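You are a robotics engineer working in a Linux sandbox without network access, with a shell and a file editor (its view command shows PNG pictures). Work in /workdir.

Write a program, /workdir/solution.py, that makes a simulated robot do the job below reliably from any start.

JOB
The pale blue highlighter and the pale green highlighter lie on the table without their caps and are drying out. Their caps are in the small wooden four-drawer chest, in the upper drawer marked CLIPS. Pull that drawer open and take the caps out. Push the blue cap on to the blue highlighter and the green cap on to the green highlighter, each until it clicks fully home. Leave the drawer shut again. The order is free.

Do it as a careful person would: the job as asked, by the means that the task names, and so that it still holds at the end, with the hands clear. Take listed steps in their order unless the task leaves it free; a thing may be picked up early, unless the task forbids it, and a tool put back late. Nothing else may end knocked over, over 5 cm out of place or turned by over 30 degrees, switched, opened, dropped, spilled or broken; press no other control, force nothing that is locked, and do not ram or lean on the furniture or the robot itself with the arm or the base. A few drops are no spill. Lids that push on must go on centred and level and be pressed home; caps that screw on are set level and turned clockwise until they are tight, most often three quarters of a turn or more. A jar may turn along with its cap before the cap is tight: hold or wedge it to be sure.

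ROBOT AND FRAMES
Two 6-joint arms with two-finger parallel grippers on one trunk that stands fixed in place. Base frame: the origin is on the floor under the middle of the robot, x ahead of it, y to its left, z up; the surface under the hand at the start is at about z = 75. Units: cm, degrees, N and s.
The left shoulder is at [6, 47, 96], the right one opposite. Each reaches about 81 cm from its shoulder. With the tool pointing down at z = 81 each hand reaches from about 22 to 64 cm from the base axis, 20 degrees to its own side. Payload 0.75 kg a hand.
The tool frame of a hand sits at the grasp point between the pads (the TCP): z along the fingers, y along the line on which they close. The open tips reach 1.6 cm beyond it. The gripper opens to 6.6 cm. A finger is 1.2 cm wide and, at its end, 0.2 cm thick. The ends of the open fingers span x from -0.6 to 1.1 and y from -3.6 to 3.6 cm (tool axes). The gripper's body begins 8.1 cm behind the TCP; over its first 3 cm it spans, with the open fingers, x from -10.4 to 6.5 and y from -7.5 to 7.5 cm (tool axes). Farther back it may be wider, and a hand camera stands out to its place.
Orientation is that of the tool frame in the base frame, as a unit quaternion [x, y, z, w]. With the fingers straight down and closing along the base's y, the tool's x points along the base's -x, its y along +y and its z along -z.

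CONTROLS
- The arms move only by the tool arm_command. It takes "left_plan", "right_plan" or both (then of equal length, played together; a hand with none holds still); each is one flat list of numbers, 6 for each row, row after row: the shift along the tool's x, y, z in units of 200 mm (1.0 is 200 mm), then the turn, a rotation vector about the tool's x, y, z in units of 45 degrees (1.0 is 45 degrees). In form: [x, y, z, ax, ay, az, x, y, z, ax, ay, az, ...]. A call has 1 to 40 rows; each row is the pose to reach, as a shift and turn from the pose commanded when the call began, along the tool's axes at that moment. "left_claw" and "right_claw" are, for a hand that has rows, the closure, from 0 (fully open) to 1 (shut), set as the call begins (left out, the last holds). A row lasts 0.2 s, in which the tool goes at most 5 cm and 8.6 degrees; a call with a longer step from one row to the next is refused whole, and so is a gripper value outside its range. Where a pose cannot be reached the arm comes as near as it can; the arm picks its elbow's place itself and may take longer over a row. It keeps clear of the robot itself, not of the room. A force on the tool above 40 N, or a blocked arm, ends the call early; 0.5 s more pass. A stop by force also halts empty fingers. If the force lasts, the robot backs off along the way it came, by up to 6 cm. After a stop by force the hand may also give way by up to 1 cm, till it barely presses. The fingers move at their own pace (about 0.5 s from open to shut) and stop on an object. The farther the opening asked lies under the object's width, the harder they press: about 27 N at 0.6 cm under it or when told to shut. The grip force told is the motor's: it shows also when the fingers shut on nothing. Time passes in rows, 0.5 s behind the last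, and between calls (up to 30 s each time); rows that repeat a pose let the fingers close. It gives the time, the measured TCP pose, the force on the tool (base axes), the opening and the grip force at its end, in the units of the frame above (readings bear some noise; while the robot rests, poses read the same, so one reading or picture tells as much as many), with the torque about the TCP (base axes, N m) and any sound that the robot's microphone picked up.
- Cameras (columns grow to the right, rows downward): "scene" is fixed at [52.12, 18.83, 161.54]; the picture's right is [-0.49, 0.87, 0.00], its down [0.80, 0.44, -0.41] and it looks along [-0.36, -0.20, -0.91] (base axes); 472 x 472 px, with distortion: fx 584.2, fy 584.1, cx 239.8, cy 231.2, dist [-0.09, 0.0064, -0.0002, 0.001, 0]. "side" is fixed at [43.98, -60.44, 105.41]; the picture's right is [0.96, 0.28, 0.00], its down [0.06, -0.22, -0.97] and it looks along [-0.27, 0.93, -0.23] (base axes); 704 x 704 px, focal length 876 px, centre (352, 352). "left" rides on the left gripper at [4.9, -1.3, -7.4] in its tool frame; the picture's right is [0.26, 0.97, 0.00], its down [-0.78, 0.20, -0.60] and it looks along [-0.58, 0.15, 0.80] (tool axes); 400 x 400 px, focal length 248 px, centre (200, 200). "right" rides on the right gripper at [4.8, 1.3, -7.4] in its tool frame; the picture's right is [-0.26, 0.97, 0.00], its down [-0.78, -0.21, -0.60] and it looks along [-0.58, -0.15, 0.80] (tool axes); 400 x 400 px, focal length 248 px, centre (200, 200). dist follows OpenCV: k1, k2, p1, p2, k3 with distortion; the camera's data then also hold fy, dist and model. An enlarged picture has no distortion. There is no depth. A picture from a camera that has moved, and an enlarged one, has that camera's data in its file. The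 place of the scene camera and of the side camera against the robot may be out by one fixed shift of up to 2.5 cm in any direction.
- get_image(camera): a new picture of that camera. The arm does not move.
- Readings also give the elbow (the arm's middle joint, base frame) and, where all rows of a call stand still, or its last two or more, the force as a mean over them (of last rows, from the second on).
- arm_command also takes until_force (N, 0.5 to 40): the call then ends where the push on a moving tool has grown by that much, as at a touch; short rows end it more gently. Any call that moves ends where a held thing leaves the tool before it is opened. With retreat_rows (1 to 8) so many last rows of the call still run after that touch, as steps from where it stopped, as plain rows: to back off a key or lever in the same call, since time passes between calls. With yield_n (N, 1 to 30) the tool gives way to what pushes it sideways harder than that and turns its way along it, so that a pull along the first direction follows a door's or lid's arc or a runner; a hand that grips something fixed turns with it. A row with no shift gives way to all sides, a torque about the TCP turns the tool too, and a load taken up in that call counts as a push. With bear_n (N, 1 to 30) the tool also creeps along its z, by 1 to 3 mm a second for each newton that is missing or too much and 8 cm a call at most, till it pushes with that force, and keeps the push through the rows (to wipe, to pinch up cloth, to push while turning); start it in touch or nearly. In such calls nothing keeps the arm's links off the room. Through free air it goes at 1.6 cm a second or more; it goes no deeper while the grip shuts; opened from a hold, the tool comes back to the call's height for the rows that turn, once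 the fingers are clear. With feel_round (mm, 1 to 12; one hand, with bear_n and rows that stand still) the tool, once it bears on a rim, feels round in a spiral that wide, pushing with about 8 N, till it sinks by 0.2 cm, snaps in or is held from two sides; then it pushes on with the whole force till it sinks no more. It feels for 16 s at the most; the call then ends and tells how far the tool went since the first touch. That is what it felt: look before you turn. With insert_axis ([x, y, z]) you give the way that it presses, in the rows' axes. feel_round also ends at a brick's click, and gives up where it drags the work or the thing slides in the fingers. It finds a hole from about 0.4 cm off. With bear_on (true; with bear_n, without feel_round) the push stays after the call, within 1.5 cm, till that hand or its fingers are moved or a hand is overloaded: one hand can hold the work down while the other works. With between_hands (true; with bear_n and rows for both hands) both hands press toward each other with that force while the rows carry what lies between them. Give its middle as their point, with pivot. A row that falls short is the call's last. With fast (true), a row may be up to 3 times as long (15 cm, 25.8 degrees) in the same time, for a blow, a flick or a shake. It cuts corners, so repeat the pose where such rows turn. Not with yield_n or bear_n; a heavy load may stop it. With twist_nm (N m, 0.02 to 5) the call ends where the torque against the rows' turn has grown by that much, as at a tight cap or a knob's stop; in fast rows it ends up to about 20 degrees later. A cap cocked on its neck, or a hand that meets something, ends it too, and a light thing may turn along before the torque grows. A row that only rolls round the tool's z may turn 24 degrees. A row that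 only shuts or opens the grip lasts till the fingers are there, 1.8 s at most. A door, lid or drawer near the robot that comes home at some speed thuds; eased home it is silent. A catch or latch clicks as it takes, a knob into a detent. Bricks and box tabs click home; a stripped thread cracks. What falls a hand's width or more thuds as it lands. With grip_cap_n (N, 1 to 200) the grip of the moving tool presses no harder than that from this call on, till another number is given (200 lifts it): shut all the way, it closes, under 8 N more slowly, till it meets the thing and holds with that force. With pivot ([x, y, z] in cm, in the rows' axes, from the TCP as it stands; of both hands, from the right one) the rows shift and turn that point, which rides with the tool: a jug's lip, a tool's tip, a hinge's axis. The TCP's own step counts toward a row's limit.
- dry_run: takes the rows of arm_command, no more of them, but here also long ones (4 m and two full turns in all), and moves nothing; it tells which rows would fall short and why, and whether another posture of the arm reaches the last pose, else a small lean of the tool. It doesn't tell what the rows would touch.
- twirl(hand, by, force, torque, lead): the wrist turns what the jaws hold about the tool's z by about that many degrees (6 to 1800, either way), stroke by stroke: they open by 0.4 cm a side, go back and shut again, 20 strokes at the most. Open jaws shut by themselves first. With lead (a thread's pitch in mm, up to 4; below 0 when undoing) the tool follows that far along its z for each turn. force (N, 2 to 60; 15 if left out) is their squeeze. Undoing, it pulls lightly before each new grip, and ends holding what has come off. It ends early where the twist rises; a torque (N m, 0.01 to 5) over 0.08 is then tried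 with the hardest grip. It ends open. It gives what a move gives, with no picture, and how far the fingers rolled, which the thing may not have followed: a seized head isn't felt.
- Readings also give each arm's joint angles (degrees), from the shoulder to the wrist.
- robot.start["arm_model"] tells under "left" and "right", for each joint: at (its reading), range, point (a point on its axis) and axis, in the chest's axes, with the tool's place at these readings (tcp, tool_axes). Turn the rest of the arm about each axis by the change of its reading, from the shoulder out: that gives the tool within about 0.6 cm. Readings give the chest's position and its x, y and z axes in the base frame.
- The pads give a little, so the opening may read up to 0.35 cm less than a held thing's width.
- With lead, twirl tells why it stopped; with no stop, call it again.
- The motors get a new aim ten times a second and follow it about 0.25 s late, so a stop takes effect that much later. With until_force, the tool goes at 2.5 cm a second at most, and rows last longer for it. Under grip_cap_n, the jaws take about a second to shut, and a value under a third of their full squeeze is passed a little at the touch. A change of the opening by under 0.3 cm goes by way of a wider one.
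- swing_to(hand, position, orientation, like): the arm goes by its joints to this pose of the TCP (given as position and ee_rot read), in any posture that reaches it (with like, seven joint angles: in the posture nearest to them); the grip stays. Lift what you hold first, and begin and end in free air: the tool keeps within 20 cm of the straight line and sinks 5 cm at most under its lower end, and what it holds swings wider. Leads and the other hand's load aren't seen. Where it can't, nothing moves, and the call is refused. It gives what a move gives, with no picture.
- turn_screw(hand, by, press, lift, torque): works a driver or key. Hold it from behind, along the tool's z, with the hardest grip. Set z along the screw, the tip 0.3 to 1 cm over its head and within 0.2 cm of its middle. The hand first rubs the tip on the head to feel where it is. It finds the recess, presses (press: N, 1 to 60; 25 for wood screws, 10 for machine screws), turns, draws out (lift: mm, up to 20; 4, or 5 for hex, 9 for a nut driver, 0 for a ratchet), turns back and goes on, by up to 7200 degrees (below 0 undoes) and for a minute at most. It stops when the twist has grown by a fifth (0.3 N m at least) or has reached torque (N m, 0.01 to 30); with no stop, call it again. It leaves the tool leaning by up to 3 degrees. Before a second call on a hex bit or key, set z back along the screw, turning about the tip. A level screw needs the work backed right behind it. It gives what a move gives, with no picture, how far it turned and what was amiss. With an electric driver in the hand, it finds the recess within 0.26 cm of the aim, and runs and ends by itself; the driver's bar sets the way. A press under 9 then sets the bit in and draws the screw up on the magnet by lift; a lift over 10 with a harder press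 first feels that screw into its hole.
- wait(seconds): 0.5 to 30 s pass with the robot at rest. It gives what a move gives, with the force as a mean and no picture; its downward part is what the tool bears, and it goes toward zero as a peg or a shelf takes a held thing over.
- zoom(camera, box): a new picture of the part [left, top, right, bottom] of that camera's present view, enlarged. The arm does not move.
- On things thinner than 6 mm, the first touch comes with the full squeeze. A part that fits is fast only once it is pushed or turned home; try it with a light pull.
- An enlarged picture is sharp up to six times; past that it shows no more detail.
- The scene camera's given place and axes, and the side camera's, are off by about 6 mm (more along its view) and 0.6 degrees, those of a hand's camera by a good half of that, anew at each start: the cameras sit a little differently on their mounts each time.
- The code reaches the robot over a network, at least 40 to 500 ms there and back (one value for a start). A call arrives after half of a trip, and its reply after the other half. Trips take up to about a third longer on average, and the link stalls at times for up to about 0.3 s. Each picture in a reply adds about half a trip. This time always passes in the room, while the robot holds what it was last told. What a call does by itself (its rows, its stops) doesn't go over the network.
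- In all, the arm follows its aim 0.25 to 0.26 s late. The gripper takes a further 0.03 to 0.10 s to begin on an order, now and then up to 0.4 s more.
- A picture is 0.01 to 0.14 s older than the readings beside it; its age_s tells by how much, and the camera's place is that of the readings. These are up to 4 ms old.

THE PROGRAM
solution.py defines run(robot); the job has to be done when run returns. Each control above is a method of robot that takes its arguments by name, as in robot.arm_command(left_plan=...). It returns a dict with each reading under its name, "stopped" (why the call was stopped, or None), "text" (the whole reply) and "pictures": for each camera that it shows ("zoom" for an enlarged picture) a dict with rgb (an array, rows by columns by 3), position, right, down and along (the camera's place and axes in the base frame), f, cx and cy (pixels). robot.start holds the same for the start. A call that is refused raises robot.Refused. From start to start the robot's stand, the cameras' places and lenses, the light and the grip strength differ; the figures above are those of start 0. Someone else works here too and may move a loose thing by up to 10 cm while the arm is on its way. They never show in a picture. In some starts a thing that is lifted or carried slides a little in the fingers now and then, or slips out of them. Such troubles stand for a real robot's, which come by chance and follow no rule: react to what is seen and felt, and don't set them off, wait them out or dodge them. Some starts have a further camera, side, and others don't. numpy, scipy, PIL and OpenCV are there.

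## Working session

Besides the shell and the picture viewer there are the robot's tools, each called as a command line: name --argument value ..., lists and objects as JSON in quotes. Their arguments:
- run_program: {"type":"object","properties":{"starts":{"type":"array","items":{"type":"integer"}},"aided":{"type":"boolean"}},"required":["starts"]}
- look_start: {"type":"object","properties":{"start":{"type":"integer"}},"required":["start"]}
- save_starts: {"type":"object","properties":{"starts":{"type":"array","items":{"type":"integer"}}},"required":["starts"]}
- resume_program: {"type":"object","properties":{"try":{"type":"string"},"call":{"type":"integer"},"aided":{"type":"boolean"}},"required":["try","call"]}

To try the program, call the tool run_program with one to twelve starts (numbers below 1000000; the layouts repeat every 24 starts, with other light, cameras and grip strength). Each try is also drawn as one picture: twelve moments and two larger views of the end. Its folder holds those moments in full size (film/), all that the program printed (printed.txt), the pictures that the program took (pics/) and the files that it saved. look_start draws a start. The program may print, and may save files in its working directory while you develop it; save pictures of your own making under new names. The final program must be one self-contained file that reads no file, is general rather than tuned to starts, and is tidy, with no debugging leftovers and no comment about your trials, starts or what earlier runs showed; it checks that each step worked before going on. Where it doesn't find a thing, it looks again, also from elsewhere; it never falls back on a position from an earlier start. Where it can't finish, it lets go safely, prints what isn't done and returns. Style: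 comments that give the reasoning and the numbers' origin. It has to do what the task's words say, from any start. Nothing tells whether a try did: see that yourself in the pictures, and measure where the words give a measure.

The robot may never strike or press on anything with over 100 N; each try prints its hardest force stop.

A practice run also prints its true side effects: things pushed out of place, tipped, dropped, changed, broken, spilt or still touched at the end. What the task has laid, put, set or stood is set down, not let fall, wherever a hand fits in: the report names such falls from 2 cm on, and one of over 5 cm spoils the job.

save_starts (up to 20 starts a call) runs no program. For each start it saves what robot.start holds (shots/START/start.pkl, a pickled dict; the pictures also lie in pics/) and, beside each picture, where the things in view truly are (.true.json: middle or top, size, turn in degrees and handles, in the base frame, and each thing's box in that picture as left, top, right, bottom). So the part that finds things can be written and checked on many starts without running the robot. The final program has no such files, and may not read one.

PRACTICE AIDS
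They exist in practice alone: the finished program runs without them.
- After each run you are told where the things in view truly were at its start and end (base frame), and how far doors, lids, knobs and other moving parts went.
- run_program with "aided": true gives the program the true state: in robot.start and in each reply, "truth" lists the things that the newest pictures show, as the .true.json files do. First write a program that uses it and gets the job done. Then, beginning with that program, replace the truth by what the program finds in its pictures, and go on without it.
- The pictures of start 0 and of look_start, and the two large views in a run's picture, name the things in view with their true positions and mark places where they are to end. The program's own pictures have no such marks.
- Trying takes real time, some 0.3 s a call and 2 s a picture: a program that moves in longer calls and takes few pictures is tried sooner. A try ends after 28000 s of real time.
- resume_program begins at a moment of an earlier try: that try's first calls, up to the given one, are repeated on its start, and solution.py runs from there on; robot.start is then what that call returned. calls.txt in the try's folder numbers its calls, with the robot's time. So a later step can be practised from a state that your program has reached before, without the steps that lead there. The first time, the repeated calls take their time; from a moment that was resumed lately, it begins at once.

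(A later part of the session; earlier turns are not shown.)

run_program --starts '[112,122,124,125,126,127,128,129,130,131,132,133]' --aided true

```text
start 112: the program ran to its end; ended at 572 s after 323 calls; force stops 0; side effects: none; picture: runs/032_start112/film.png
truly, at the start (base frame, cm): clips drawer middle [39.7, 10.7, 85.0], slid to 0.03 (shut 0.0, open 11.0); highlighter middle [28.0, -9.3, 75.6], turned -90.0 degrees; highlighter middle [38.0, -9.3, 75.6], turned -90.0 degrees; dial middle [41.0, 22.2, 94.8], turned to 0.0 degrees (shut 0.0, open 355.0); trinket dish middle [41.0, 11.8, 91.2], turned -90.0 degrees; timer middle [41.0, 22.2, 91.7], turned -90.0 degrees; zebra bookmark middle [53.3, -12.1, 76.5], turned -90.0 degrees; wrapped craft mat middle [53.1, -23.9, 75.1], turned -91.0 degrees; tapes drawer middle [39.7, 22.9, 85.0], slid to 0.04 (shut 0.0, open 11.0); bird bookmark middle [55.2, -6.5, 76.5], turned -90.0 degrees; glitter pen middle [56.8, -19.2, 75.6], turned 180.0 degrees; wrapped notebook middle [57.4, -10.1, 75.8], turned -90.0 degrees; desk chest middle [41.0, 16.7, 82.5], turned -90.0 degrees; pencil middle [59.2, -18.2, 75.4], turned -180.0 degrees; bear sticky note pack middle [52.6, -33.0, 75.2], turned -90.0 degrees; glue tape roller middle [59.8, -23.2, 75.7], turned -90.0 degrees
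truly, at the end (base frame, cm): clips drawer middle [39.8, 10.5, 85.0], slid to 0.0 (shut 0.0, open 11.0); highlighter middle [27.9, -10.7, 75.6], turned -3.0 degrees; highlighter middle [41.8, -3.6, 75.6], turned -3.0 degrees; trinket dish middle [40.9, 11.6, 91.2], turned -90.0 degrees; timer middle [40.9, 22.1, 91.7], turned -90.0 degrees; dial middle [40.9, 22.1, 94.8], turned to 0.0 degrees (shut 0.0, open 355.0); desk chest middle [40.9, 16.6, 82.5], turned -90.0 degrees; badges drawer middle [39.8, 10.5, 77.8], slid to 0.0 (shut 0.0, open 11.0); tapes drawer middle [39.7, 22.7, 85.0], slid to 0.04 (shut 0.0, open 11.0); highlighter cap middle [28.2, -5.4, 75.6], turned -3.0 degrees; erasers drawer middle [39.7, 22.7, 77.8], slid to 0.0 (shut 0.0, open 11.0); highlighter cap middle [42.1, 1.7, 75.6], turned -3.0 degrees; zebra bookmark middle [53.3, -12.1, 76.5], turned -90.0 degrees; bird bookmark middle [55.2, -6.5, 76.5], turned -90.0 degrees; wrapped notebook middle [57.4, -10.1, 75.8], turned -90.0 degrees; glitter pen middle [56.8, -19.2, 75.6], turned 180.0 degrees
truly, parts that move: clips drawer slides from 0 (shut) to 110 (open) mm: 0.3 at the start, -0 to 107.5 on the way, 0 at the end; dial turns from 0 (shut) to 355 (open) degrees: 0 at the start, 0 to 0 on the way, 0 at the end; tapes drawer slides from 0 (shut) to 110 (open) mm: 0.4 at the start, 0.3 to 0.4 on the way, 0.4 at the end; badges drawer slides from 0 (shut) to 110 (open) mm: 0 at the start, 0 to 0 on the way, 0 at the end; erasers drawer slides from 0 (shut) to 110 (open) mm: 0 at the start, 0 to 0 on the way, 0 at the end
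Setback: it is no longer where it was seen.
Both caps are on and the drawer is shut.

start 122: the program ran to its end; ended at 432 s after 282 calls; force stops 0; side effects: none; picture: runs/032_start122/film.png
truly, at the start (base frame, cm): clips drawer middle [49.7, 10.7, 85.0], slid to 0.03 (shut 0.0, open 11.0); highlighter middle [38.0, -9.3, 75.6], turned -90.0 degrees; highlighter middle [48.0, -9.3, 75.6], turned -90.0 degrees; dial middle [51.0, 22.2, 94.8], turned to 0.0 degrees (shut 0.0, open 355.0); timer middle [51.0, 22.2, 91.7], turned -90.0 degrees; trinket dish middle [51.0, 11.8, 91.2], turned -90.0 degrees; tapes drawer middle [49.7, 22.9, 85.0], slid to 0.04 (shut 0.0, open 11.0); desk chest middle [51.0, 16.7, 82.5], turned -90.0 degrees; erasers drawer middle [49.8, 22.8, 77.8], slid to 0.0 (shut 0.0, open 11.0); badges drawer middle [49.8, 10.6, 77.8], slid to 0.0 (shut 0.0, open 11.0); tape dispenser middle [71.0, 16.5, 78.6], turned -4.0 degrees
truly, at the end (base frame, cm): clips drawer middle [49.9, 10.6, 85.0], slid to 0.0 (shut 0.0, open 11.0); highlighter middle [38.4, -10.1, 75.6], turned 6.0 degrees; highlighter middle [48.1, -10.5, 75.6], turned 3.0 degrees; trinket dish middle [51.0, 11.7, 91.2], turned -90.0 degrees; timer middle [51.0, 22.2, 91.7], turned -90.0 degrees; dial middle [51.0, 22.2, 94.8], turned to 0.0 degrees (shut 0.0, open 355.0); desk chest middle [51.0, 16.7, 82.5], turned -89.0 degrees; tapes drawer middle [49.7, 22.8, 85.0], slid to 0.03 (shut 0.0, open 11.0); badges drawer middle [49.9, 10.6, 77.8], slid to 0.02 (shut 0.0, open 11.0); highlighter cap middle [37.8, -4.8, 75.6], turned 6.0 degrees; erasers drawer middle [49.8, 22.8, 77.8], slid to 0.0 (shut 0.0, open 11.0); highlighter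 cap middle [47.9, -5.2, 75.6], turned 3.0 degrees; zebra bookmark middle [63.3, -12.1, 76.5], turned -90.0 degrees; bird bookmark middle [65.2, -6.5, 76.5], turned -90.0 degrees; wrapped notebook middle [67.4, -10.1, 75.8], turned -90.0 degrees; glitter pen middle [66.8, -19.2, 75.6], turned 180.0 degrees
truly, parts that move: clips drawer slides from 0 (shut) to 110 (open) mm: 0.3 at the start, -0 to 110 on the way, 0 at the end; dial turns from 0 (shut) to 355 (open) degrees: 0 at the start, 0 to 0 on the way, 0 at the end; tapes drawer slides from 0 (shut) to 110 (open) mm: 0.4 at the start, 0.3 to 0.4 on the way, 0.3 at the end; erasers drawer slides from 0 (shut) to 110 (open) mm: 0 at the start, 0 to 0 on the way, 0 at the end; badges drawer slides from 0 (shut) to 110 (open) mm: 0 at the start, 0 to 0.2 on the way, 0.2 at the end
Both caps are on and the drawer is shut.

start 124: the program ran to its end; ended at 488 s after 304 calls; force stops 0; side effects: none; picture: runs/032_start124/film.png
truly, at the start (base frame, cm): clips drawer middle [44.7, 10.7, 85.0], slid to 0.03 (shut 0.0, open 11.0); highlighter middle [33.0, -9.3, 75.6], turned -90.0 degrees; highlighter middle [43.0, -9.3, 75.6], turned -90.0 degrees; dial middle [46.0, 22.2, 94.8], turned to 0.0 degrees (shut 0.0, open 355.0); timer middle [46.0, 22.2, 91.7], turned -90.0 degrees; trinket dish middle [46.0, 11.8, 91.2], turned -90.0 degrees; tapes drawer middle [44.7, 22.9, 85.0], slid to 0.04 (shut 0.0, open 11.0); desk chest middle [46.0, 16.7, 82.5], turned -90.0 degrees; badges drawer middle [44.8, 10.6, 77.8], slid to 0.0 (shut 0.0, open 11.0); erasers drawer middle [44.8, 22.8, 77.8], slid to 0.0 (shut 0.0, open 11.0); zebra bookmark middle [58.3, -12.1, 76.5], turned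 -90.0 degrees; bird bookmark middle [60.2, -6.5, 76.5], turned -90.0 degrees; wrapped craft mat middle [58.1, -23.9, 75.1], turned -91.0 degrees; wrapped notebook middle [62.4, -10.1, 75.8], turned -90.0 degrees; glitter pen middle [61.8, -19.2, 75.6], turned 180.0 degrees; pencil middle [64.2, -18.2, 75.4], turned -180.0 degrees
truly, at the end (base frame, cm): clips drawer middle [44.6, 10.8, 85.0], slid to 0.0 (shut 0.0, open 11.0); highlighter middle [33.2, -10.4, 75.6], turned -1.0 degrees; highlighter middle [43.0, -10.4, 75.6], turned -1.0 degrees; trinket dish middle [45.8, 11.9, 91.2], turned -91.0 degrees; timer middle [46.0, 22.4, 91.7], turned -91.0 degrees; dial middle [46.0, 22.4, 94.8], turned to 0.0 degrees (shut 0.0, open 355.0); desk chest middle [45.9, 16.9, 82.5], turned -91.0 degrees; badges drawer middle [44.6, 10.8, 77.8], slid to 0.02 (shut 0.0, open 11.0); tapes drawer middle [44.8, 23.0, 85.0], slid to 0.02 (shut 0.0, open 11.0); erasers drawer middle [44.9, 23.0, 77.8], slid to 0.0 (shut 0.0, open 11.0); highlighter cap middle [33.3, -5.1, 75.6], turned -1.0 degrees; zebra bookmark middle [58.3, -12.1, 76.5], turned -90.0 degrees; highlighter cap middle [43.0, -5.1, 75.6], turned 0.0 degrees; bird bookmark middle [60.2, -6.5, 76.5], turned -90.0 degrees; wrapped notebook middle [62.4, -10.1, 75.8], turned -90.0 degrees; glitter pen middle [61.8, -19.2, 75.6], turned 180.0 degrees
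truly, parts that move: clips drawer slides from 0 (shut) to 110 (open) mm: 0.3 at the start, -0 to 108.5 on the way, 0 at the end; dial turns from 0 (shut) to 355 (open) degrees: 0 at the start, 0 to 0 on the way, 0 at the end; tapes drawer slides from 0 (shut) to 110 (open) mm: 0.4 at the start, 0.2 to 0.4 on the way, 0.2 at the end; badges drawer slides from 0 (shut) to 110 (open) mm: 0 at the start, 0 to 0.2 on the way, 0.2 at the end; erasers drawer slides from 0 (shut) to 110 (open) mm: 0 at the start, 0 to 0 on the way, 0 at the end
Both caps are on and the drawer is shut.

start 125: the program ran to its end; ended at 579 s after 306 calls; force stops 0; side effects: none; picture: runs/032_start125/film.png
truly, at the start (base frame, cm): clips drawer middle [44.7, 15.7, 85.0], slid to 0.03 (shut 0.0, open 11.0); highlighter middle [33.0, -4.3, 75.6], turned -90.0 degrees; highlighter middle [43.0, -4.3, 75.6], turned -90.0 degrees; dial middle [46.0, 27.2, 94.8], turned to 0.0 degrees (shut 0.0, open 355.0); timer middle [46.0, 27.2, 91.7], turned -90.0 degrees; tapes drawer middle [44.7, 27.9, 85.0], slid to 0.04 (shut 0.0, open 11.0); trinket dish middle [46.0, 16.8, 91.2], turned -90.0 degrees; desk chest middle [46.0, 21.7, 82.5], turned -90.0 degrees; erasers drawer middle [44.8, 27.8, 77.8], slid to 0.0 (shut 0.0, open 11.0); badges drawer middle [44.8, 15.6, 77.8], slid to 0.0 (shut 0.0, open 11.0); rubber stamp middle [55.0, 54.0, 78.9], turned -90.0 degrees; zebra bookmark middle [58.3, -7.1, 76.5], turned -90.0 degrees; tape dispenser middle [66.0, 21.5, 78.6], turned -4.0 degrees; wrapped craft mat middle [58.1, -18.9, 75.1], turned -91.0 degrees; bird bookmark middle [60.2, -1.5, 76.5], turned -90.0 degrees; glitter pen middle [61.8, -14.2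, 75.6], turned 180.0 degrees
truly, at the end (base frame, cm): clips drawer middle [44.8, 15.6, 85.0], slid to 0.0 (shut 0.0, open 11.0); highlighter middle [33.4, -5.4, 75.6], turned 177.0 degrees; highlighter middle [43.3, -5.4, 75.6], turned 178.0 degrees; trinket dish middle [46.0, 16.7, 91.2], turned -90.0 degrees; timer middle [45.9, 27.2, 91.7], turned -90.0 degrees; dial middle [45.9, 27.2, 94.8], turned to 0.0 degrees (shut 0.0, open 355.0); desk chest middle [45.9, 21.7, 82.5], turned -90.0 degrees; badges drawer middle [44.8, 15.6, 77.8], slid to 0.01 (shut 0.0, open 11.0); tapes drawer middle [44.7, 27.8, 85.0], slid to 0.03 (shut 0.0, open 11.0); highlighter cap middle [33.7, 0.0, 75.6], turned 176.0 degrees; erasers drawer middle [44.8, 27.8, 77.8], slid to 0.0 (shut 0.0, open 11.0); zebra bookmark middle [58.3, -7.1, 76.5], turned -90.0 degrees; highlighter cap middle [43.5, -0.1, 75.6], turned 177.0 degrees; bird bookmark middle [60.2, -1.5, 76.5], turned -90.0 degrees; wrapped notebook middle [62.4, -5.1, 75.8], turned -90.0 degrees; glitter pen middle [61.8, -14.2, 75.6], turned 180.0 degrees
truly, parts that move: clips drawer slides from 0 (shut) to 110 (open) mm: 0.3 at the start, -0 to 109.9 on the way, 0 at the end; dial turns from 0 (shut) to 355 (open) degrees: 0 at the start, 0 to 0 on the way, 0 at the end; tapes drawer slides from 0 (shut) to 110 (open) mm: 0.4 at the start, 0.3 to 0.4 on the way, 0.3 at the end; erasers drawer slides from 0 (shut) to 110 (open) mm: 0 at the start, 0 to 0 on the way, 0 at the end; badges drawer slides from 0 (shut) to 110 (open) mm: 0 at the start, 0 to 0.1 on the way, 0.1 at the end
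Both caps are on and the drawer is shut.

start 126: the program ran to its end; ended at 465 s after 281 calls; force stops 0; side effects: none; picture: runs/032_start126/film.png
truly, at the start (base frame, cm): clips drawer middle [39.8, 10.6, 85.0], slid to 0.03 (shut 0.0, open 11.0); highlighter middle [28.0, -9.4, 75.6], turned -90.0 degrees; highlighter middle [38.0, -9.4, 75.6], turned -90.0 degrees; dial middle [41.0, 22.2, 94.8], turned to 0.0 degrees (shut 0.0, open 355.0); timer middle [41.0, 22.2, 91.7], turned -90.0 degrees; tapes drawer middle [39.8, 22.8, 85.0], slid to 0.04 (shut 0.0, open 11.0); trinket dish middle [41.0, 11.7, 91.2], turned -90.0 degrees; desk chest middle [41.0, 16.7, 82.5], turned -90.0 degrees; erasers drawer middle [39.8, 22.8, 77.8], slid to 0.0 (shut 0.0, open 11.0); badges drawer middle [39.8, 10.6, 77.8], slid to 0.0 (shut 0.0, open 11.0); zebra bookmark middle [53.3, -12.2, 76.5], turned -90.0 degrees; bird bookmark middle [55.2, -6.6, 76.5], turned -90.0 degrees; tape dispenser middle [61.0, 16.5, 78.6], turned -4.0 degrees; wrapped notebook middle [57.4, -10.1, 75.8], turned -90.0 degrees; rubber stamp middle [50.0, 49.0, 78.9], turned -90.0 degrees; wrapped craft mat middle [53.1, -23.9, 75.1], turned -91.0 degrees
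truly, at the end (base frame, cm): clips drawer middle [39.8, 10.7, 85.0], slid to 0.0 (shut 0.0, open 11.0); highlighter middle [28.0, -10.9, 75.6], turned -1.0 degrees; highlighter middle [38.1, -10.5, 75.6], turned -1.0 degrees; trinket dish middle [40.9, 11.8, 91.2], turned -90.0 degrees; timer middle [41.0, 22.3, 91.7], turned -90.0 degrees; dial middle [41.0, 22.3, 94.8], turned to 0.0 degrees (shut 0.0, open 355.0); desk chest middle [41.0, 16.8, 82.5], turned -90.0 degrees; tapes drawer middle [39.8, 22.9, 85.0], slid to 0.04 (shut 0.0, open 11.0); badges drawer middle [39.8, 10.7, 77.8], slid to 0.01 (shut 0.0, open 11.0); erasers drawer middle [39.8, 22.9, 77.8], slid to 0.0 (shut 0.0, open 11.0); highlighter cap middle [28.1, -5.5, 75.6], turned -1.0 degrees; zebra bookmark middle [53.3, -12.2, 76.5], turned -90.0 degrees; highlighter cap middle [38.1, -5.2, 75.6], turned 0.0 degrees; bird bookmark middle [55.2, -6.6, 76.5], turned -90.0 degrees; wrapped notebook middle [57.4, -10.1, 75.8], turned -90.0 degrees; glitter pen middle [56.8, -19.2, 75.6], turned 180.0 degrees
truly, parts that move: clips drawer slides from 0 (shut) to 110 (open) mm: 0.3 at the start, -0 to 110 on the way, 0 at the end; dial turns from 0 (shut) to 355 (open) degrees: 0 at the start, 0 to 0 on the way, 0 at the end; tapes drawer slides from 0 (shut) to 110 (open) mm: 0.4 at the start, 0.4 to 0.4 on the way, 0.4 at the end; erasers drawer slides from 0 (shut) to 110 (open) mm: 0 at the start, 0 to 0 on the way, 0 at the end; badges drawer slides from 0 (shut) to 110 (open) mm: 0 at the start, 0 to 0.1 on the way, 0.1 at the end
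Both caps are on and the drawer is shut.

start 127: the program ran to its end; ended at 462 s after 262 calls; force stops 0; side effects: none; picture: runs/032_start127/film.png
truly, at the start (base frame, cm): clips drawer middle [49.8, 10.6, 85.0], slid to 0.03 (shut 0.0, open 11.0); highlighter middle [38.0, -9.4, 75.6], turned -90.0 degrees; highlighter middle [48.0, -9.4, 75.6], turned -90.0 degrees; dial middle [51.0, 22.2, 94.8], turned to 0.0 degrees (shut 0.0, open 355.0); timer middle [51.0, 22.2, 91.7], turned -90.0 degrees; trinket dish middle [51.0, 11.7, 91.2], turned -90.0 degrees; tapes drawer middle [49.8, 22.8, 85.0], slid to 0.04 (shut 0.0, open 11.0); desk chest middle [51.0, 16.7, 82.5], turned -90.0 degrees; badges drawer middle [49.8, 10.6, 77.8], slid to 0.0 (shut 0.0, open 11.0); erasers drawer middle [49.8, 22.8, 77.8], slid to 0.0 (shut 0.0, open 11.0); zebra bookmark middle [63.3, -12.2, 76.5], turned -90.0 degrees; wrapped craft mat middle [63.1, -23.9, 75.1], turned -91.0 degrees; bird bookmark middle [65.2, -6.6, 76.5], turned -90.0 degrees; glitter pen middle [66.8, -19.2, 75.6], turned 180.0 degrees; bear sticky note pack middle [62.6, -33.0, 75.2], turned -90.0 degrees; wrapped notebook middle [67.4, -10.1, 75.8], turned -90.0 degrees
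truly, at the end (base frame, cm): clips drawer middle [49.8, 10.5, 85.0], slid to 0.0 (shut 0.0, open 11.0); highlighter middle [38.0, -10.9, 75.6], turned -1.0 degrees; highlighter middle [48.2, -10.8, 75.6], turned -1.0 degrees; trinket dish middle [51.0, 11.7, 91.2], turned -90.0 degrees; timer middle [50.9, 22.2, 91.7], turned -90.0 degrees; dial middle [50.9, 22.2, 94.8], turned to 0.0 degrees (shut 0.0, open 355.0); desk chest middle [51.0, 16.7, 82.5], turned -90.0 degrees; tapes drawer middle [49.7, 22.7, 85.0], slid to 0.05 (shut 0.0, open 11.0); badges drawer middle [49.8, 10.5, 77.8], slid to 0.0 (shut 0.0, open 11.0); erasers drawer middle [49.7, 22.7, 77.8], slid to 0.02 (shut 0.0, open 11.0); highlighter cap middle [38.1, -5.5, 75.6], turned 0.0 degrees; highlighter cap middle [48.3, -5.5, 75.6], turned -1.0 degrees; zebra bookmark middle [63.3, -12.2, 76.5], turned -90.0 degrees; bird bookmark middle [65.2, -6.6, 76.5], turned -90.0 degrees; wrapped craft mat middle [63.1, -23.9, 75.1], turned -91.0 degrees; wrapped notebook middle [67.4, -10.1, 75.8], turned -90.0 degrees
truly, parts that move: clips drawer slides from 0 (shut) to 110 (open) mm: 0.3 at the start, -0 to 107.4 on the way, 0 at the end; dial turns from 0 (shut) to 355 (open) degrees: 0 at the start, 0 to 0 on the way, 0 at the end; tapes drawer slides from 0 (shut) to 110 (open) mm: 0.4 at the start, 0.4 to 0.5 on the way, 0.5 at the end; badges drawer slides from 0 (shut) to 110 (open) mm: 0 at the start, 0 to 0 on the way, 0 at the end; erasers drawer slides from 0 (shut) to 110 (open) mm: 0 at the start, 0 to 0.2 on the way, 0.2 at the end
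Both caps are on and the drawer is shut.

start 128: the program ran to its end; ended at 630 s after 326 calls; force stops 0; side effects: none; picture: runs/032_start128/film.png
truly, at the start (base frame, cm): clips drawer middle [44.8, 5.6, 85.0], slid to 0.03 (shut 0.0, open 11.0); highlighter middle [33.0, -14.4, 75.6], turned -90.0 degrees; highlighter middle [43.0, -14.4, 75.6], turned -90.0 degrees; dial middle [46.0, 17.2, 94.8], turned to 0.0 degrees (shut 0.0, open 355.0); timer middle [46.0, 17.2, 91.7], turned -90.0 degrees; trinket dish middle [46.0, 6.7, 91.2], turned -90.0 degrees; tapes drawer middle [44.7, 17.8, 85.0], slid to 0.04 (shut 0.0, open 11.0); desk chest middle [46.0, 11.7, 82.5], turned -90.0 degrees; erasers drawer middle [44.8, 17.8, 77.8], slid to 0.0 (shut 0.0, open 11.0); badges drawer middle [44.8, 5.6, 77.8], slid to 0.0 (shut 0.0, open 11.0); zebra bookmark middle [58.3, -17.2, 76.5], turned -90.0 degrees; bird bookmark middle [60.2, -11.6, 76.5], turned -90.0 degrees; tape dispenser middle [66.0, 11.5, 78.6], turned -4.0 degrees; wrapped craft mat middle [58.1, -28.9, 75.1], turned -91.0 degrees; wrapped notebook middle [62.4, -15.1, 75.8], turned -90.0 degrees; glitter pen middle [61.8, -24.2, 75.6], turned 180.0 degrees
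truly, at the end (base frame, cm): clips drawer middle [44.8, 5.6, 85.0], slid to 0.0 (shut 0.0, open 11.0); highlighter middle [33.0, -15.7, 75.6], turned 0.0 degrees; highlighter middle [43.1, -15.5, 75.6], turned 0.0 degrees; trinket dish middle [45.9, 6.7, 91.2], turned -90.0 degrees; timer middle [45.9, 17.2, 91.7], turned -90.0 degrees; dial middle [45.9, 17.2, 94.8], turned to 0.0 degrees (shut 0.0, open 355.0); desk chest middle [46.0, 11.7, 82.5], turned -90.0 degrees; tapes drawer middle [44.7, 17.8, 85.0], slid to 0.04 (shut 0.0, open 11.0); badges drawer middle [44.8, 5.6, 77.8], slid to 0.0 (shut 0.0, open 11.0); erasers drawer middle [44.8, 17.8, 77.8], slid to 0.01 (shut 0.0, open 11.0); highlighter cap middle [33.0, -10.3, 75.6], turned 1.0 degrees; zebra bookmark middle [58.3, -17.2, 76.5], turned -90.0 degrees; highlighter cap middle [43.1, -10.1, 75.6], turned 2.0 degrees; bird bookmark middle [60.2, -11.6, 76.5], turned -90.0 degrees; wrapped notebook middle [62.4, -15.1, 75.8], turned -90.0 degrees; wrapped craft mat middle [58.1, -28.9, 75.1], turned -91.0 degrees
truly, parts that move: clips drawer slides from 0 (shut) to 110 (open) mm: 0.3 at the start, -0 to 109.6 on the way, 0 at the end; dial turns from 0 (shut) to 355 (open) degrees: 0 at the start, 0 to 0 on the way, 0 at the end; tapes drawer slides from 0 (shut) to 110 (open) mm: 0.4 at the start, 0.4 to 0.4 on the way, 0.4 at the end; erasers drawer slides from 0 (shut) to 110 (open) mm: 0 at the start, 0 to 0.1 on the way, 0.1 at the end; badges drawer slides from 0 (shut) to 110 (open) mm: 0 at the start, 0 to 0 on the way, 0 at the end
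Both caps are on and the drawer is shut.

start 129: the program ran to its end; ended at 943 s after 610 calls; force stops 0; side effects: highlighter green/cap tipped; picture: runs/032_start129/film.png
truly, at the start (base frame, cm): clips drawer middle [44.8, 10.6, 85.0], slid to 0.03 (shut 0.0, open 11.0); highlighter middle [33.0, -9.4, 75.6], turned -90.0 degrees; highlighter middle [43.0, -9.4, 75.6], turned -90.0 degrees; trinket dish middle [46.0, 11.7, 91.2], turned -90.0 degrees; dial middle [46.0, 22.2, 94.8], turned to 0.0 degrees (shut 0.0, open 355.0); timer middle [46.0, 22.2, 91.7], turned -90.0 degrees; tapes drawer middle [44.8, 22.8, 85.0], slid to 0.04 (shut 0.0, open 11.0); desk chest middle [46.0, 16.7, 82.5], turned -90.0 degrees; badges drawer middle [44.8, 10.6, 77.8], slid to 0.0 (shut 0.0, open 11.0); erasers drawer middle [44.8, 22.8, 77.8], slid to 0.0 (shut 0.0, open 11.0); zebra bookmark middle [58.3, -12.2, 76.5], turned -90.0 degrees; bird bookmark middle [60.2, -6.6, 76.5], turned -90.0 degrees; wrapped craft mat middle [58.1, -23.9, 75.1], turned -91.0 degrees; wrapped notebook middle [62.4, -10.1, 75.8], turned -90.0 degrees; glitter pen middle [61.8, -19.2, 75.6], turned 180.0 degrees; pencil middle [64.2, -18.2, 75.4], turned -180.0 degrees
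truly, at the end (base frame, cm): clips drawer middle [44.7, 10.5, 85.0], slid to 0.0 (shut 0.0, open 11.0); highlighter middle [33.2, -10.5, 75.6], turned -2.0 degrees; highlighter middle [38.5, -8.7, 75.6], turned -96.0 degrees; trinket dish middle [45.7, 11.8, 91.2], turned -88.0 degrees; highlighter cap middle [33.3, -5.1, 75.6], turned -1.0 degrees; timer middle [45.3, 21.9, 91.7], turned -88.0 degrees; dial middle [45.3, 21.9, 94.8], turned to 0.0 degrees (shut 0.0, open 355.0); desk chest middle [45.6, 16.7, 82.5], turned -87.0 degrees; tapes drawer middle [44.0, 22.7, 85.0], slid to 0.02 (shut 0.0, open 11.0); badges drawer middle [44.7, 10.5, 77.8], slid to 0.08 (shut 0.0, open 11.0); erasers drawer middle [44.1, 22.7, 77.8], slid to 0.0 (shut 0.0, open 11.0); zebra bookmark middle [58.3, -12.2, 76.5], turned -90.0 degrees; bird bookmark middle [60.2, -6.6, 76.5], turned -90.0 degrees; wrapped notebook middle [62.4, -10.1, 75.8], turned -90.0 degrees; wrapped craft mat middle [58.1, -23.9, 75.1], turned -91.0 degrees; glitter pen middle [61.8, -19.2, 75.6], turned 180.0 degrees
truly, parts that move: clips drawer slides from 0 (shut) to 110 (open) mm: 0.3 at the start, -0 to 110 on the way, 0 at the end; dial turns from 0 (shut) to 355 (open) degrees: 0 at the start, 0 to 0 on the way, 0 at the end; tapes drawer slides from 0 (shut) to 110 (open) mm: 0.4 at the start, 0.2 to 0.4 on the way, 0.2 at the end; badges drawer slides from 0 (shut) to 110 (open) mm: 0 at the start, 0 to 0.8 on the way, 0.8 at the end; erasers drawer slides from 0 (shut) to 110 (open) mm: 0 at the start, 0 to 0.1 on the way, 0 at the end
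Setback: something is in the fingers' way.
Setback: the green cap was not found.
Setback: there is no room for the fingers.
Setback: the green cap was not found.
Setback: it is no longer where it was seen.
Setback: there is no room for the fingers.
Setback: the green cap was not found.
Setback: it slipped out of the right hand.
Setback: there is no room for the fingers.
Setback: there is no room for the fingers.
Not done: the green highlighter is not capped.

start 130: the program ran to its end; ended at 542 s after 307 calls; force stops 0; side effects: none; picture: runs/032_start130/film.png
truly, at the start (base frame, cm): clips drawer middle [44.8, 15.6, 85.0], slid to 0.03 (shut 0.0, open 11.0); highlighter middle [33.0, -4.4, 75.6], turned -90.0 degrees; highlighter middle [43.0, -4.4, 75.6], turned -90.0 degrees; dial middle [46.0, 27.2, 94.8], turned to 0.0 degrees (shut 0.0, open 355.0); trinket dish middle [46.0, 16.7, 91.2], turned -90.0 degrees; timer middle [46.0, 27.2, 91.7], turned -90.0 degrees; tapes drawer middle [44.8, 27.8, 85.0], slid to 0.04 (shut 0.0, open 11.0); desk chest middle [46.0, 21.7, 82.5], turned -90.0 degrees; badges drawer middle [44.8, 15.6, 77.8], slid to 0.0 (shut 0.0, open 11.0); erasers drawer middle [44.8, 27.8, 77.8], slid to 0.0 (shut 0.0, open 11.0); zebra bookmark middle [58.3, -7.2, 76.5], turned -90.0 degrees
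truly, at the end (base frame, cm): clips drawer middle [44.8, 15.6, 85.0], slid to 0.0 (shut 0.0, open 11.0); highlighter middle [33.3, -5.5, 75.6], turned -180.0 degrees; highlighter middle [43.3, -5.3, 75.6], turned -179.0 degrees; trinket dish middle [46.0, 16.7, 91.2], turned -90.0 degrees; timer middle [46.0, 27.2, 91.7], turned -90.0 degrees; dial middle [45.9, 27.2, 94.8], turned to 0.0 degrees (shut 0.0, open 355.0); desk chest middle [46.0, 21.7, 82.5], turned -90.0 degrees; tapes drawer middle [44.7, 27.8, 85.0], slid to 0.05 (shut 0.0, open 11.0); badges drawer middle [44.8, 15.6, 77.8], slid to 0.01 (shut 0.0, open 11.0); erasers drawer middle [44.8, 27.8, 77.8], slid to 0.02 (shut 0.0, open 11.0); highlighter cap middle [33.3, -0.1, 75.6], turned 178.0 degrees; zebra bookmark middle [58.3, -7.2, 76.5], turned -90.0 degrees; highlighter cap middle [43.4, 0.0, 75.6], turned 178.0 degrees; bird bookmark middle [60.2, -1.6, 76.5], turned -90.0 degrees; wrapped notebook middle [62.4, -5.1, 75.8], turned -90.0 degrees; glitter pen middle [61.8, -14.2, 75.6], turned 180.0 degrees
truly, parts that move: clips drawer slides from 0 (shut) to 110 (open) mm: 0.3 at the start, -0 to 109.6 on the way, 0 at the end; dial turns from 0 (shut) to 355 (open) degrees: 0 at the start, 0 to 0 on the way, 0 at the end; tapes drawer slides from 0 (shut) to 110 (open) mm: 0.4 at the start, 0.4 to 0.5 on the way, 0.5 at the end; badges drawer slides from 0 (shut) to 110 (open) mm: 0 at the start, 0 to 0.2 on the way, 0.1 at the end; erasers drawer slides from 0 (shut) to 110 (open) mm: 0 at the start, 0 to 0.2 on the way, 0.2 at the end
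Both caps are on and the drawer is shut.

start 131: the program ran to its end; ended at 526 s after 342 calls; force stops 0; side effects: none; picture: runs/032_start131/film.png
truly, at the start (base frame, cm): clips drawer middle [39.8, 10.6, 85.0], slid to 0.03 (shut 0.0, open 11.0); highlighter middle [28.0, -9.4, 75.6], turned -90.0 degrees; highlighter middle [38.0, -9.4, 75.6], turned -90.0 degrees; dial middle [41.0, 22.2, 94.8], turned to 0.0 degrees (shut 0.0, open 355.0); trinket dish middle [41.0, 11.7, 91.2], turned -90.0 degrees; timer middle [41.0, 22.2, 91.7], turned -90.0 degrees; tapes drawer middle [39.8, 22.8, 85.0], slid to 0.04 (shut 0.0, open 11.0); desk chest middle [41.0, 16.7, 82.5], turned -90.0 degrees; badges drawer middle [39.8, 10.6, 77.8], slid to 0.0 (shut 0.0, open 11.0); erasers drawer middle [39.8, 22.8, 77.8], slid to 0.0 (shut 0.0, open 11.0); zebra bookmark middle [53.3, -12.2, 76.5], turned -90.0 degrees; bird bookmark middle [55.2, -6.6, 76.5], turned -90.0 degrees; wrapped craft mat middle [53.1, -23.9, 75.1], turned -91.0 degrees; tape dispenser middle [61.0, 16.5, 78.6], turned -4.0 degrees; wrapped notebook middle [57.4, -10.1, 75.8], turned -90.0 degrees; glitter pen middle [56.8, -19.2, 75.6], turned 180.0 degrees
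truly, at the end (base frame, cm): clips drawer middle [39.8, 10.6, 85.0], slid to 0.0 (shut 0.0, open 11.0); highlighter middle [28.3, -10.3, 75.6], turned 0.0 degrees; highlighter middle [43.2, -6.2, 75.6], turned 0.0 degrees; trinket dish middle [40.9, 11.7, 91.2], turned -90.0 degrees; timer middle [40.9, 22.2, 91.7], turned -90.0 degrees; dial middle [40.9, 22.2, 94.8], turned to 0.0 degrees (shut 0.0, open 355.0); desk chest middle [40.9, 16.7, 82.5], turned -90.0 degrees; tapes drawer middle [39.7, 22.8, 85.0], slid to 0.04 (shut 0.0, open 11.0); badges drawer middle [39.8, 10.6, 77.8], slid to 0.0 (shut 0.0, open 11.0); erasers drawer middle [39.7, 22.8, 77.8], slid to 0.03 (shut 0.0, open 11.0); highlighter cap middle [28.3, -5.0, 75.6], turned 0.0 degrees; highlighter cap middle [43.2, -0.8, 75.6], turned 0.0 degrees; zebra bookmark middle [53.3, -12.2, 76.5], turned -90.0 degrees; bird bookmark middle [55.2, -6.6, 76.5], turned -90.0 degrees; wrapped notebook middle [57.4, -10.1, 75.8], turned -90.0 degrees; glitter pen middle [56.8, -19.2, 75.6], turned 180.0 degrees
truly, parts that move: clips drawer slides from 0 (shut) to 110 (open) mm: 0.3 at the start, -0 to 109.6 on the way, 0 at the end; dial turns from 0 (shut) to 355 (open) degrees: 0 at the start, 0 to 0 on the way, 0 at the end; tapes drawer slides from 0 (shut) to 110 (open) mm: 0.4 at the start, 0.4 to 0.4 on the way, 0.4 at the end; badges drawer slides from 0 (shut) to 110 (open) mm: 0 at the start, 0 to 0 on the way, 0 at the end; erasers drawer slides from 0 (shut) to 110 (open) mm: 0 at the start, 0 to 0.3 on the way, 0.3 at the end
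Setback: it is no longer where it was seen.
Both caps are on and the drawer is shut.

start 132: the program ran to its end; ended at 508 s after 336 calls; force stops 0; side effects: none; picture: runs/032_start132/film.png
truly, at the start (base frame, cm): clips drawer middle [49.7, 10.7, 85.0], slid to 0.03 (shut 0.0, open 11.0); highlighter middle [38.0, -9.3, 75.6], turned -90.0 degrees; highlighter middle [48.0, -9.3, 75.6], turned -90.0 degrees; dial middle [51.0, 22.2, 94.8], turned to 0.0 degrees (shut 0.0, open 355.0); timer middle [51.0, 22.2, 91.7], turned -90.0 degrees; tapes drawer middle [49.7, 22.9, 85.0], slid to 0.04 (shut 0.0, open 11.0); trinket dish middle [51.0, 11.8, 91.2], turned -90.0 degrees; desk chest middle [51.0, 16.7, 82.5], turned -90.0 degrees; erasers drawer middle [49.8, 22.8, 77.8], slid to 0.0 (shut 0.0, open 11.0); badges drawer middle [49.8, 10.6, 77.8], slid to 0.0 (shut 0.0, open 11.0); rubber stamp middle [60.0, 49.0, 78.9], turned -90.0 degrees; tape dispenser middle [71.0, 16.5, 78.6], turned -4.0 degrees; zebra bookmark middle [63.3, -12.1, 76.5], turned -90.0 degrees; letter scale tare button middle [67.9, 47.5, 76.9], slid to -0.0 (shut 0.0, open 0.2); bird bookmark middle [65.2, -6.5, 76.5], turned -90.0 degrees; wrapped craft mat middle [63.1, -23.9, 75.1], turned -91.0 degrees
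truly, at the end (base frame, cm): clips drawer middle [49.8, 10.6, 85.0], slid to 0.0 (shut 0.0, open 11.0); highlighter middle [41.3, -2.9, 75.6], turned -179.0 degrees; highlighter middle [47.9, -10.2, 75.6], turned -1.0 degrees; trinket dish middle [51.0, 11.7, 91.2], turned -90.0 degrees; timer middle [50.9, 22.2, 91.7], turned -90.0 degrees; dial middle [50.9, 22.2, 94.8], turned to 0.0 degrees (shut 0.0, open 355.0); desk chest middle [50.9, 16.7, 82.5], turned -90.0 degrees; tapes drawer middle [49.7, 22.8, 85.0], slid to 0.04 (shut 0.0, open 11.0); badges drawer middle [49.8, 10.6, 77.8], slid to 0.0 (shut 0.0, open 11.0); highlighter cap middle [41.4, 2.4, 75.6], turned 174.0 degrees; erasers drawer middle [49.7, 22.8, 77.8], slid to 0.02 (shut 0.0, open 11.0); highlighter cap middle [47.9, -4.9, 75.6], turned 0.0 degrees; zebra bookmark middle [63.3, -12.1, 76.5], turned -90.0 degrees; bird bookmark middle [65.2, -6.5, 76.5], turned -90.0 degrees; wrapped notebook middle [67.4, -10.1, 75.8], turned -90.0 degrees; glitter pen middle [66.8, -19.2, 75.6], turned 180.0 degrees
truly, parts that move: clips drawer slides from 0 (shut) to 110 (open) mm: 0.3 at the start, 0 to 110 on the way, 0 at the end; dial turns from 0 (shut) to 355 (open) degrees: 0 at the start, 0 to 0 on the way, 0 at the end; tapes drawer slides from 0 (shut) to 110 (open) mm: 0.4 at the start, 0.4 to 0.4 on the way, 0.4 at the end; erasers drawer slides from 0 (shut) to 110 (open) mm: 0 at the start, 0 to 0.2 on the way, 0.2 at the end; badges drawer slides from 0 (shut) to 110 (open) mm: 0 at the start, 0 to 0.1 on the way, 0 at the end; letter scale tare button slides from 0 (shut) to 2 (open) mm: -0 at the start, -0 to -0 on the way, -0 at the end
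Setback: it is no longer where it was seen.
Both caps are on and the drawer is shut.

start 133: the program ran to its end; ended at 469 s after 299 calls; force stops 0; side effects: none; picture: runs/032_start133/film.png
truly, at the start (base frame, cm): clips drawer middle [44.8, 5.6, 85.0], slid to 0.03 (shut 0.0, open 11.0); highlighter middle [33.0, -14.4, 75.6], turned -90.0 degrees; highlighter middle [43.0, -14.4, 75.6], turned -90.0 degrees; dial middle [46.0, 17.2, 94.8], turned to 0.0 degrees (shut 0.0, open 355.0); trinket dish middle [46.0, 6.7, 91.2], turned -90.0 degrees; timer middle [46.0, 17.2, 91.7], turned -90.0 degrees; tapes drawer middle [44.7, 17.8, 85.0], slid to 0.04 (shut 0.0, open 11.0); desk chest middle [46.0, 11.7, 82.5], turned -90.0 degrees; badges drawer middle [44.8, 5.6, 77.8], slid to 0.0 (shut 0.0, open 11.0); erasers drawer middle [44.8, 17.8, 77.8], slid to 0.0 (shut 0.0, open 11.0); zebra bookmark middle [58.3, -17.2, 76.5], turned -90.0 degrees; bird bookmark middle [60.2, -11.6, 76.5], turned -90.0 degrees; wrapped craft mat middle [58.1, -28.9, 75.1], turned -91.0 degrees; wrapped notebook middle [62.4, -15.1, 75.8], turned -90.0 degrees; glitter pen middle [61.8, -24.2, 75.6], turned 180.0 degrees
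truly, at the end (base frame, cm): clips drawer middle [44.8, 5.6, 85.0], slid to 0.0 (shut 0.0, open 11.0); highlighter middle [32.5, -23.2, 75.6], turned 5.0 degrees; highlighter middle [43.1, -15.3, 75.6], turned 2.0 degrees; trinket dish middle [45.9, 6.7, 91.2], turned -90.0 degrees; timer middle [45.9, 17.2, 91.7], turned -90.0 degrees; dial middle [45.9, 17.2, 94.8], turned to 0.0 degrees (shut 0.0, open 355.0); desk chest middle [45.9, 11.7, 82.5], turned -90.0 degrees; tapes drawer middle [44.7, 17.8, 85.0], slid to 0.03 (shut 0.0, open 11.0); badges drawer middle [44.8, 5.6, 77.8], slid to 0.02 (shut 0.0, open 11.0); erasers drawer middle [44.8, 17.8, 77.8], slid to 0.0 (shut 0.0, open 11.0); highlighter cap middle [42.8, -10.0, 75.6], turned 4.0 degrees; zebra bookmark middle [58.3, -17.2, 76.5], turned -90.0 degrees; bird bookmark middle [60.2, -11.6, 76.5], turned -90.0 degrees; highlighter cap middle [32.0, -17.9, 75.6], turned 6.0 degrees; wrapped notebook middle [62.4, -15.1, 75.8], turned -90.0 degrees; glitter pen middle [61.8, -24.2, 75.6], turned 180.0 degrees
truly, parts that move: clips drawer slides from 0 (shut) to 110 (open) mm: 0.3 at the start, -0 to 110 on the way, 0 at the end; dial turns from 0 (shut) to 355 (open) degrees: 0 at the start, 0 to 0 on the way, 0 at the end; tapes drawer slides from 0 (shut) to 110 (open) mm: 0.4 at the start, 0.3 to 0.4 on the way, 0.3 at the end; badges drawer slides from 0 (shut) to 110 (open) mm: 0 at the start, 0 to 0.2 on the way, 0.2 at the end; erasers drawer slides from 0 (shut) to 110 (open) mm: 0 at the start, 0 to 0 on the way, 0 at the end
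Setback: it is no longer where it was seen.
Both caps are on and the drawer is shut.
```

```bash
cd /workdir/dev; cat d.sh s.sh; ./s.sh 032 160 | head -80; wc -l ../runs/032_start129/printed.txt
```

```text
#!/bin/bash
# usage: d.sh run [first line] [last line] [width]
sed -n "${2:-1},${3:-9999}p" /workdir/runs/$1/dbg.txt | sed 's/np.float64//g; s/np.float32//g; s/np.int64//g; s/  */ /g; s/\(TROUBLE[^[]*\)\[\[.*/\1/' | cut -c1-${4:-170}
#!/bin/bash
# short account of each start of a run
for d in /workdir/runs/$1_*; do echo "== $(basename $d) $(tail -1 $d/calls.txt)"; grep -h "TROUBLE\|STOP\|SOUND\|Error\|laid" $d/dbg.txt | sed 's/  */ /g' | cut -c1-${2:-230}; done
== 032_start112 323 571.8 s get_image
[132 t=230] SOUND heard snap
[156 t=269] laid [-0.25 -1.43 0.2 ] 1.854318630395125
[167 t=292] TROUBLE it is no longer where it was seen [[27.9, -10.7, 75.6, -3.0, 90], [41.8, -2.1, 75.6, -59.0, 90], [29.9, 7.0, 85.0, -92.0, 0], [28.2, -5.4, 7
[280 t=488] SOUND heard snap
[304 t=532] laid [-0.44 -1.02 0.2 ] 1.7451405664032122
== 032_start122 282 432.2 s get_image
[129 t=183] SOUND heard snap
[155 t=228] laid [-1.38 3.01 -0.47] 4.336930614127822
[238 t=355] SOUND heard snap
[263 t=397] laid [-2.08 3.62 -0.57] 6.956535903469536
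== 032_start124 304 487.5 s get_image
[148 t=221] SOUND heard snap
[174 t=262] laid [1.27 0.35 0.67] 1.7837248577538227
[260 t=410] SOUND heard snap
[285 t=452] laid [1.12 0.42 0.39] 0.6656018662490023
== 032_start125 306 578.6 s get_image
[157 t=280] SOUND heard snap
[183 t=332] laid [ 1.51 -1.09 0.33] 2.440310218425879
[263 t=499] SOUND heard snap
[286 t=536] laid [ 1.39 -1.13 0.45] 2.9476662956515294
== 032_start126 281 465.3 s get_image
[123 t=179] SOUND heard snap
[147 t=222] laid [ 0.76 -0.39 0.46] 0.7651639305244653
[238 t=390] SOUND heard snap
[262 t=430] laid [ 0.67 -0.02 0.29] 0.9636648614872867
[277 t=461] SOUND heard thud
== 032_start127 262 462.2 s get_image
[118 t=203] SOUND heard snap
[141 t=244] laid [ 0.14 -0.87 0.12] 0.6555818820257038
[218 t=379] SOUND heard snap
[242 t=423] laid [ 0.12 -0.74 0.17] 1.3237677214387522
== 032_start128 326 629.7 s get_image
[155 t=273] TROUBLE slid? [0.82 0.9 0.72 0.61]
[166 t=304] SOUND heard snap
[193 t=357] laid [-0.65 0.76 0.04] 1.0464177813510058
[282 t=541] SOUND heard snap
[307 t=589] laid [-0.47 0.93 0.19] 0.5682178260430832
== 032_start129 610 943.2 s get_image
[126 t=174] SOUND heard snap
[151 t=215] laid [0.68 0.04 0.31] 1.7707514691564155
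[187 t=271] TROUBLE something is in the fingers' way [[33.2, -10.5, 75.6, -2.0, 90], [42.9, -9.4, 78.6, -152.0, 90], [33.3, -5.1, 75.6, -1.0, 90], [36.2, 6.0, 8
[254 t=385] TROUBLE the green cap was not found [[33.2, -10.5, 75.6, -2.0, 90], [43.2, -9.4, 75.6, -92.0, 90], [33.3, -5.1, 75.6, -1.0, 90]]
[300 t=459] TROUBLE there is no room for the fingers [[33.2, -10.5, 75.6, -2.0, 90], [42.9, -9.7, 78.3, 51.0, 91], [33.3, -5.1, 75.6, -1.0, 90], [36.2, 5.9, 83.
[368 t=573] TROUBLE the green cap was not found [[33.2, -10.5, 75.6, -2.0, 90], [42.9, -9.6, 75.6, -93.0, 90], [33.3, -5.1, 75.6, -1.0, 90]]
[381 t=593] TROUBLE it is no longer where it was seen [[33.2, -10.5, 75.6, -2.0, 90], [37.0, -6.2, 75.6, -71.0, 90], [33.3, -5.1, 75.6, -1.0, 90], [74.2, -5.6, 
[433 t=664] TROUBLE there is no room for the fingers [[33.2, -10.5, 75.6, -2.0, 90], [37.5, -5.5, 79.5, -14.0, 89], [33.3, -5.1, 75.6, -1.0, 90], [36.1, 5.7, 83
[502 t=778] TROUBLE the green cap was not found [[33.2, -10.5, 75.6, -2.0, 90], [38.5, -8.7, 75.6, -93.0, 90], [33.3, -5.1, 75.6, -1.0, 90]]
[522 t=805] TROUBLE it slipped out of the right hand [[33.2, -10.5, 75.6, -2.0, 90], [38.7, -8.7, 75.8, 179.0, 89], [33.3, -5.1, 75.6, -1.0, 90], [74.2, -5.6, 7
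[523 t=806] STOP stopped (right hand): the held thing left the tool; the commanded pose is now the measured one
[569 t=877] TROUBLE there is no room for the fingers [[33.2, -10.5, 75.6, -2.0, 90], [38.6, -8.9, 79.0, 179.0, 90], [33.3, -5.1, 75.6, -1.0, 90], [36.3, 5.6, 83
[580 t=889] TROUBLE there is no room for the fingers [[33.2, -10.5, 75.6, -2.0, 90], [38.5, -9.0, 78.8, 75.0, 90], [33.3, -5.1, 75.6, -1.0, 90], [36.3, 5.6, 83.
== 032_start130 307 541.3 s get_image
[130 t=216] SOUND heard snap
[154 t=254] laid [-0.62 -0.16 0.34] 1.0111675866420702
[262 t=451] SOUND heard snap
[288 t=498] laid [-0.56 0.25 0.33] 0.23448572019927116
== 032_start131 342 526.3 s get_image
[149 t=209] SOUND heard snap
[173 t=245] laid [-0.17 0.82 0.34] 1.18032508663045
[184 t=267] TROUBLE it is no longer where it was seen [[28.3, -10.3, 75.6, 0.0, 90], [43.0, -4.7, 75.6, -143.0, 90], [28.3, -5.0, 75.6, 0.0, 90], [30.1, 6.4, 85
[298 t=449] SOUND heard snap
[322 t=489] laid [-0.15 0.25 0.36] 1.0120265125332575
== 032_start132 336 507.6 s get_image
[56 t=76] TROUBLE it is no longer where it was seen [[41.3, -1.9, 75.6, -61.0, 90], [48.0, -9.3, 75.6, -90.0, 90], [40.0, 10.6, 85.0, -90.0, 0], [39.9, 6.6, 85.
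[144 t=209] SOUND heard snap
[169 t=252] laid [1.38 0.97 0.2 ] 0.7274445839041261
[291 t=430] SOUND heard snap
[316 t=470] laid [1.14 1.23 0.36] 0.3518881197781037
== 032_start133 299 468.9 s get_image
[54 t=72] TROUBLE it is no longer where it was seen [[32.8, -21.9, 75.6, -89.0, 90], [43.0, -14.4, 75.6, -90.0, 90], [35.0, 5.5, 85.0, -90.0, 0]]
[146 t=209] SOUND heard snap
[173 t=255] laid [-2.35 3.04 0.44] 3.1827208783924243
[256 t=392] SOUND heard snap
[280 t=431] laid [-1.57 3.83 -0.36] 6.10403311766706
11 ../runs/032_start129/printed.txt
```

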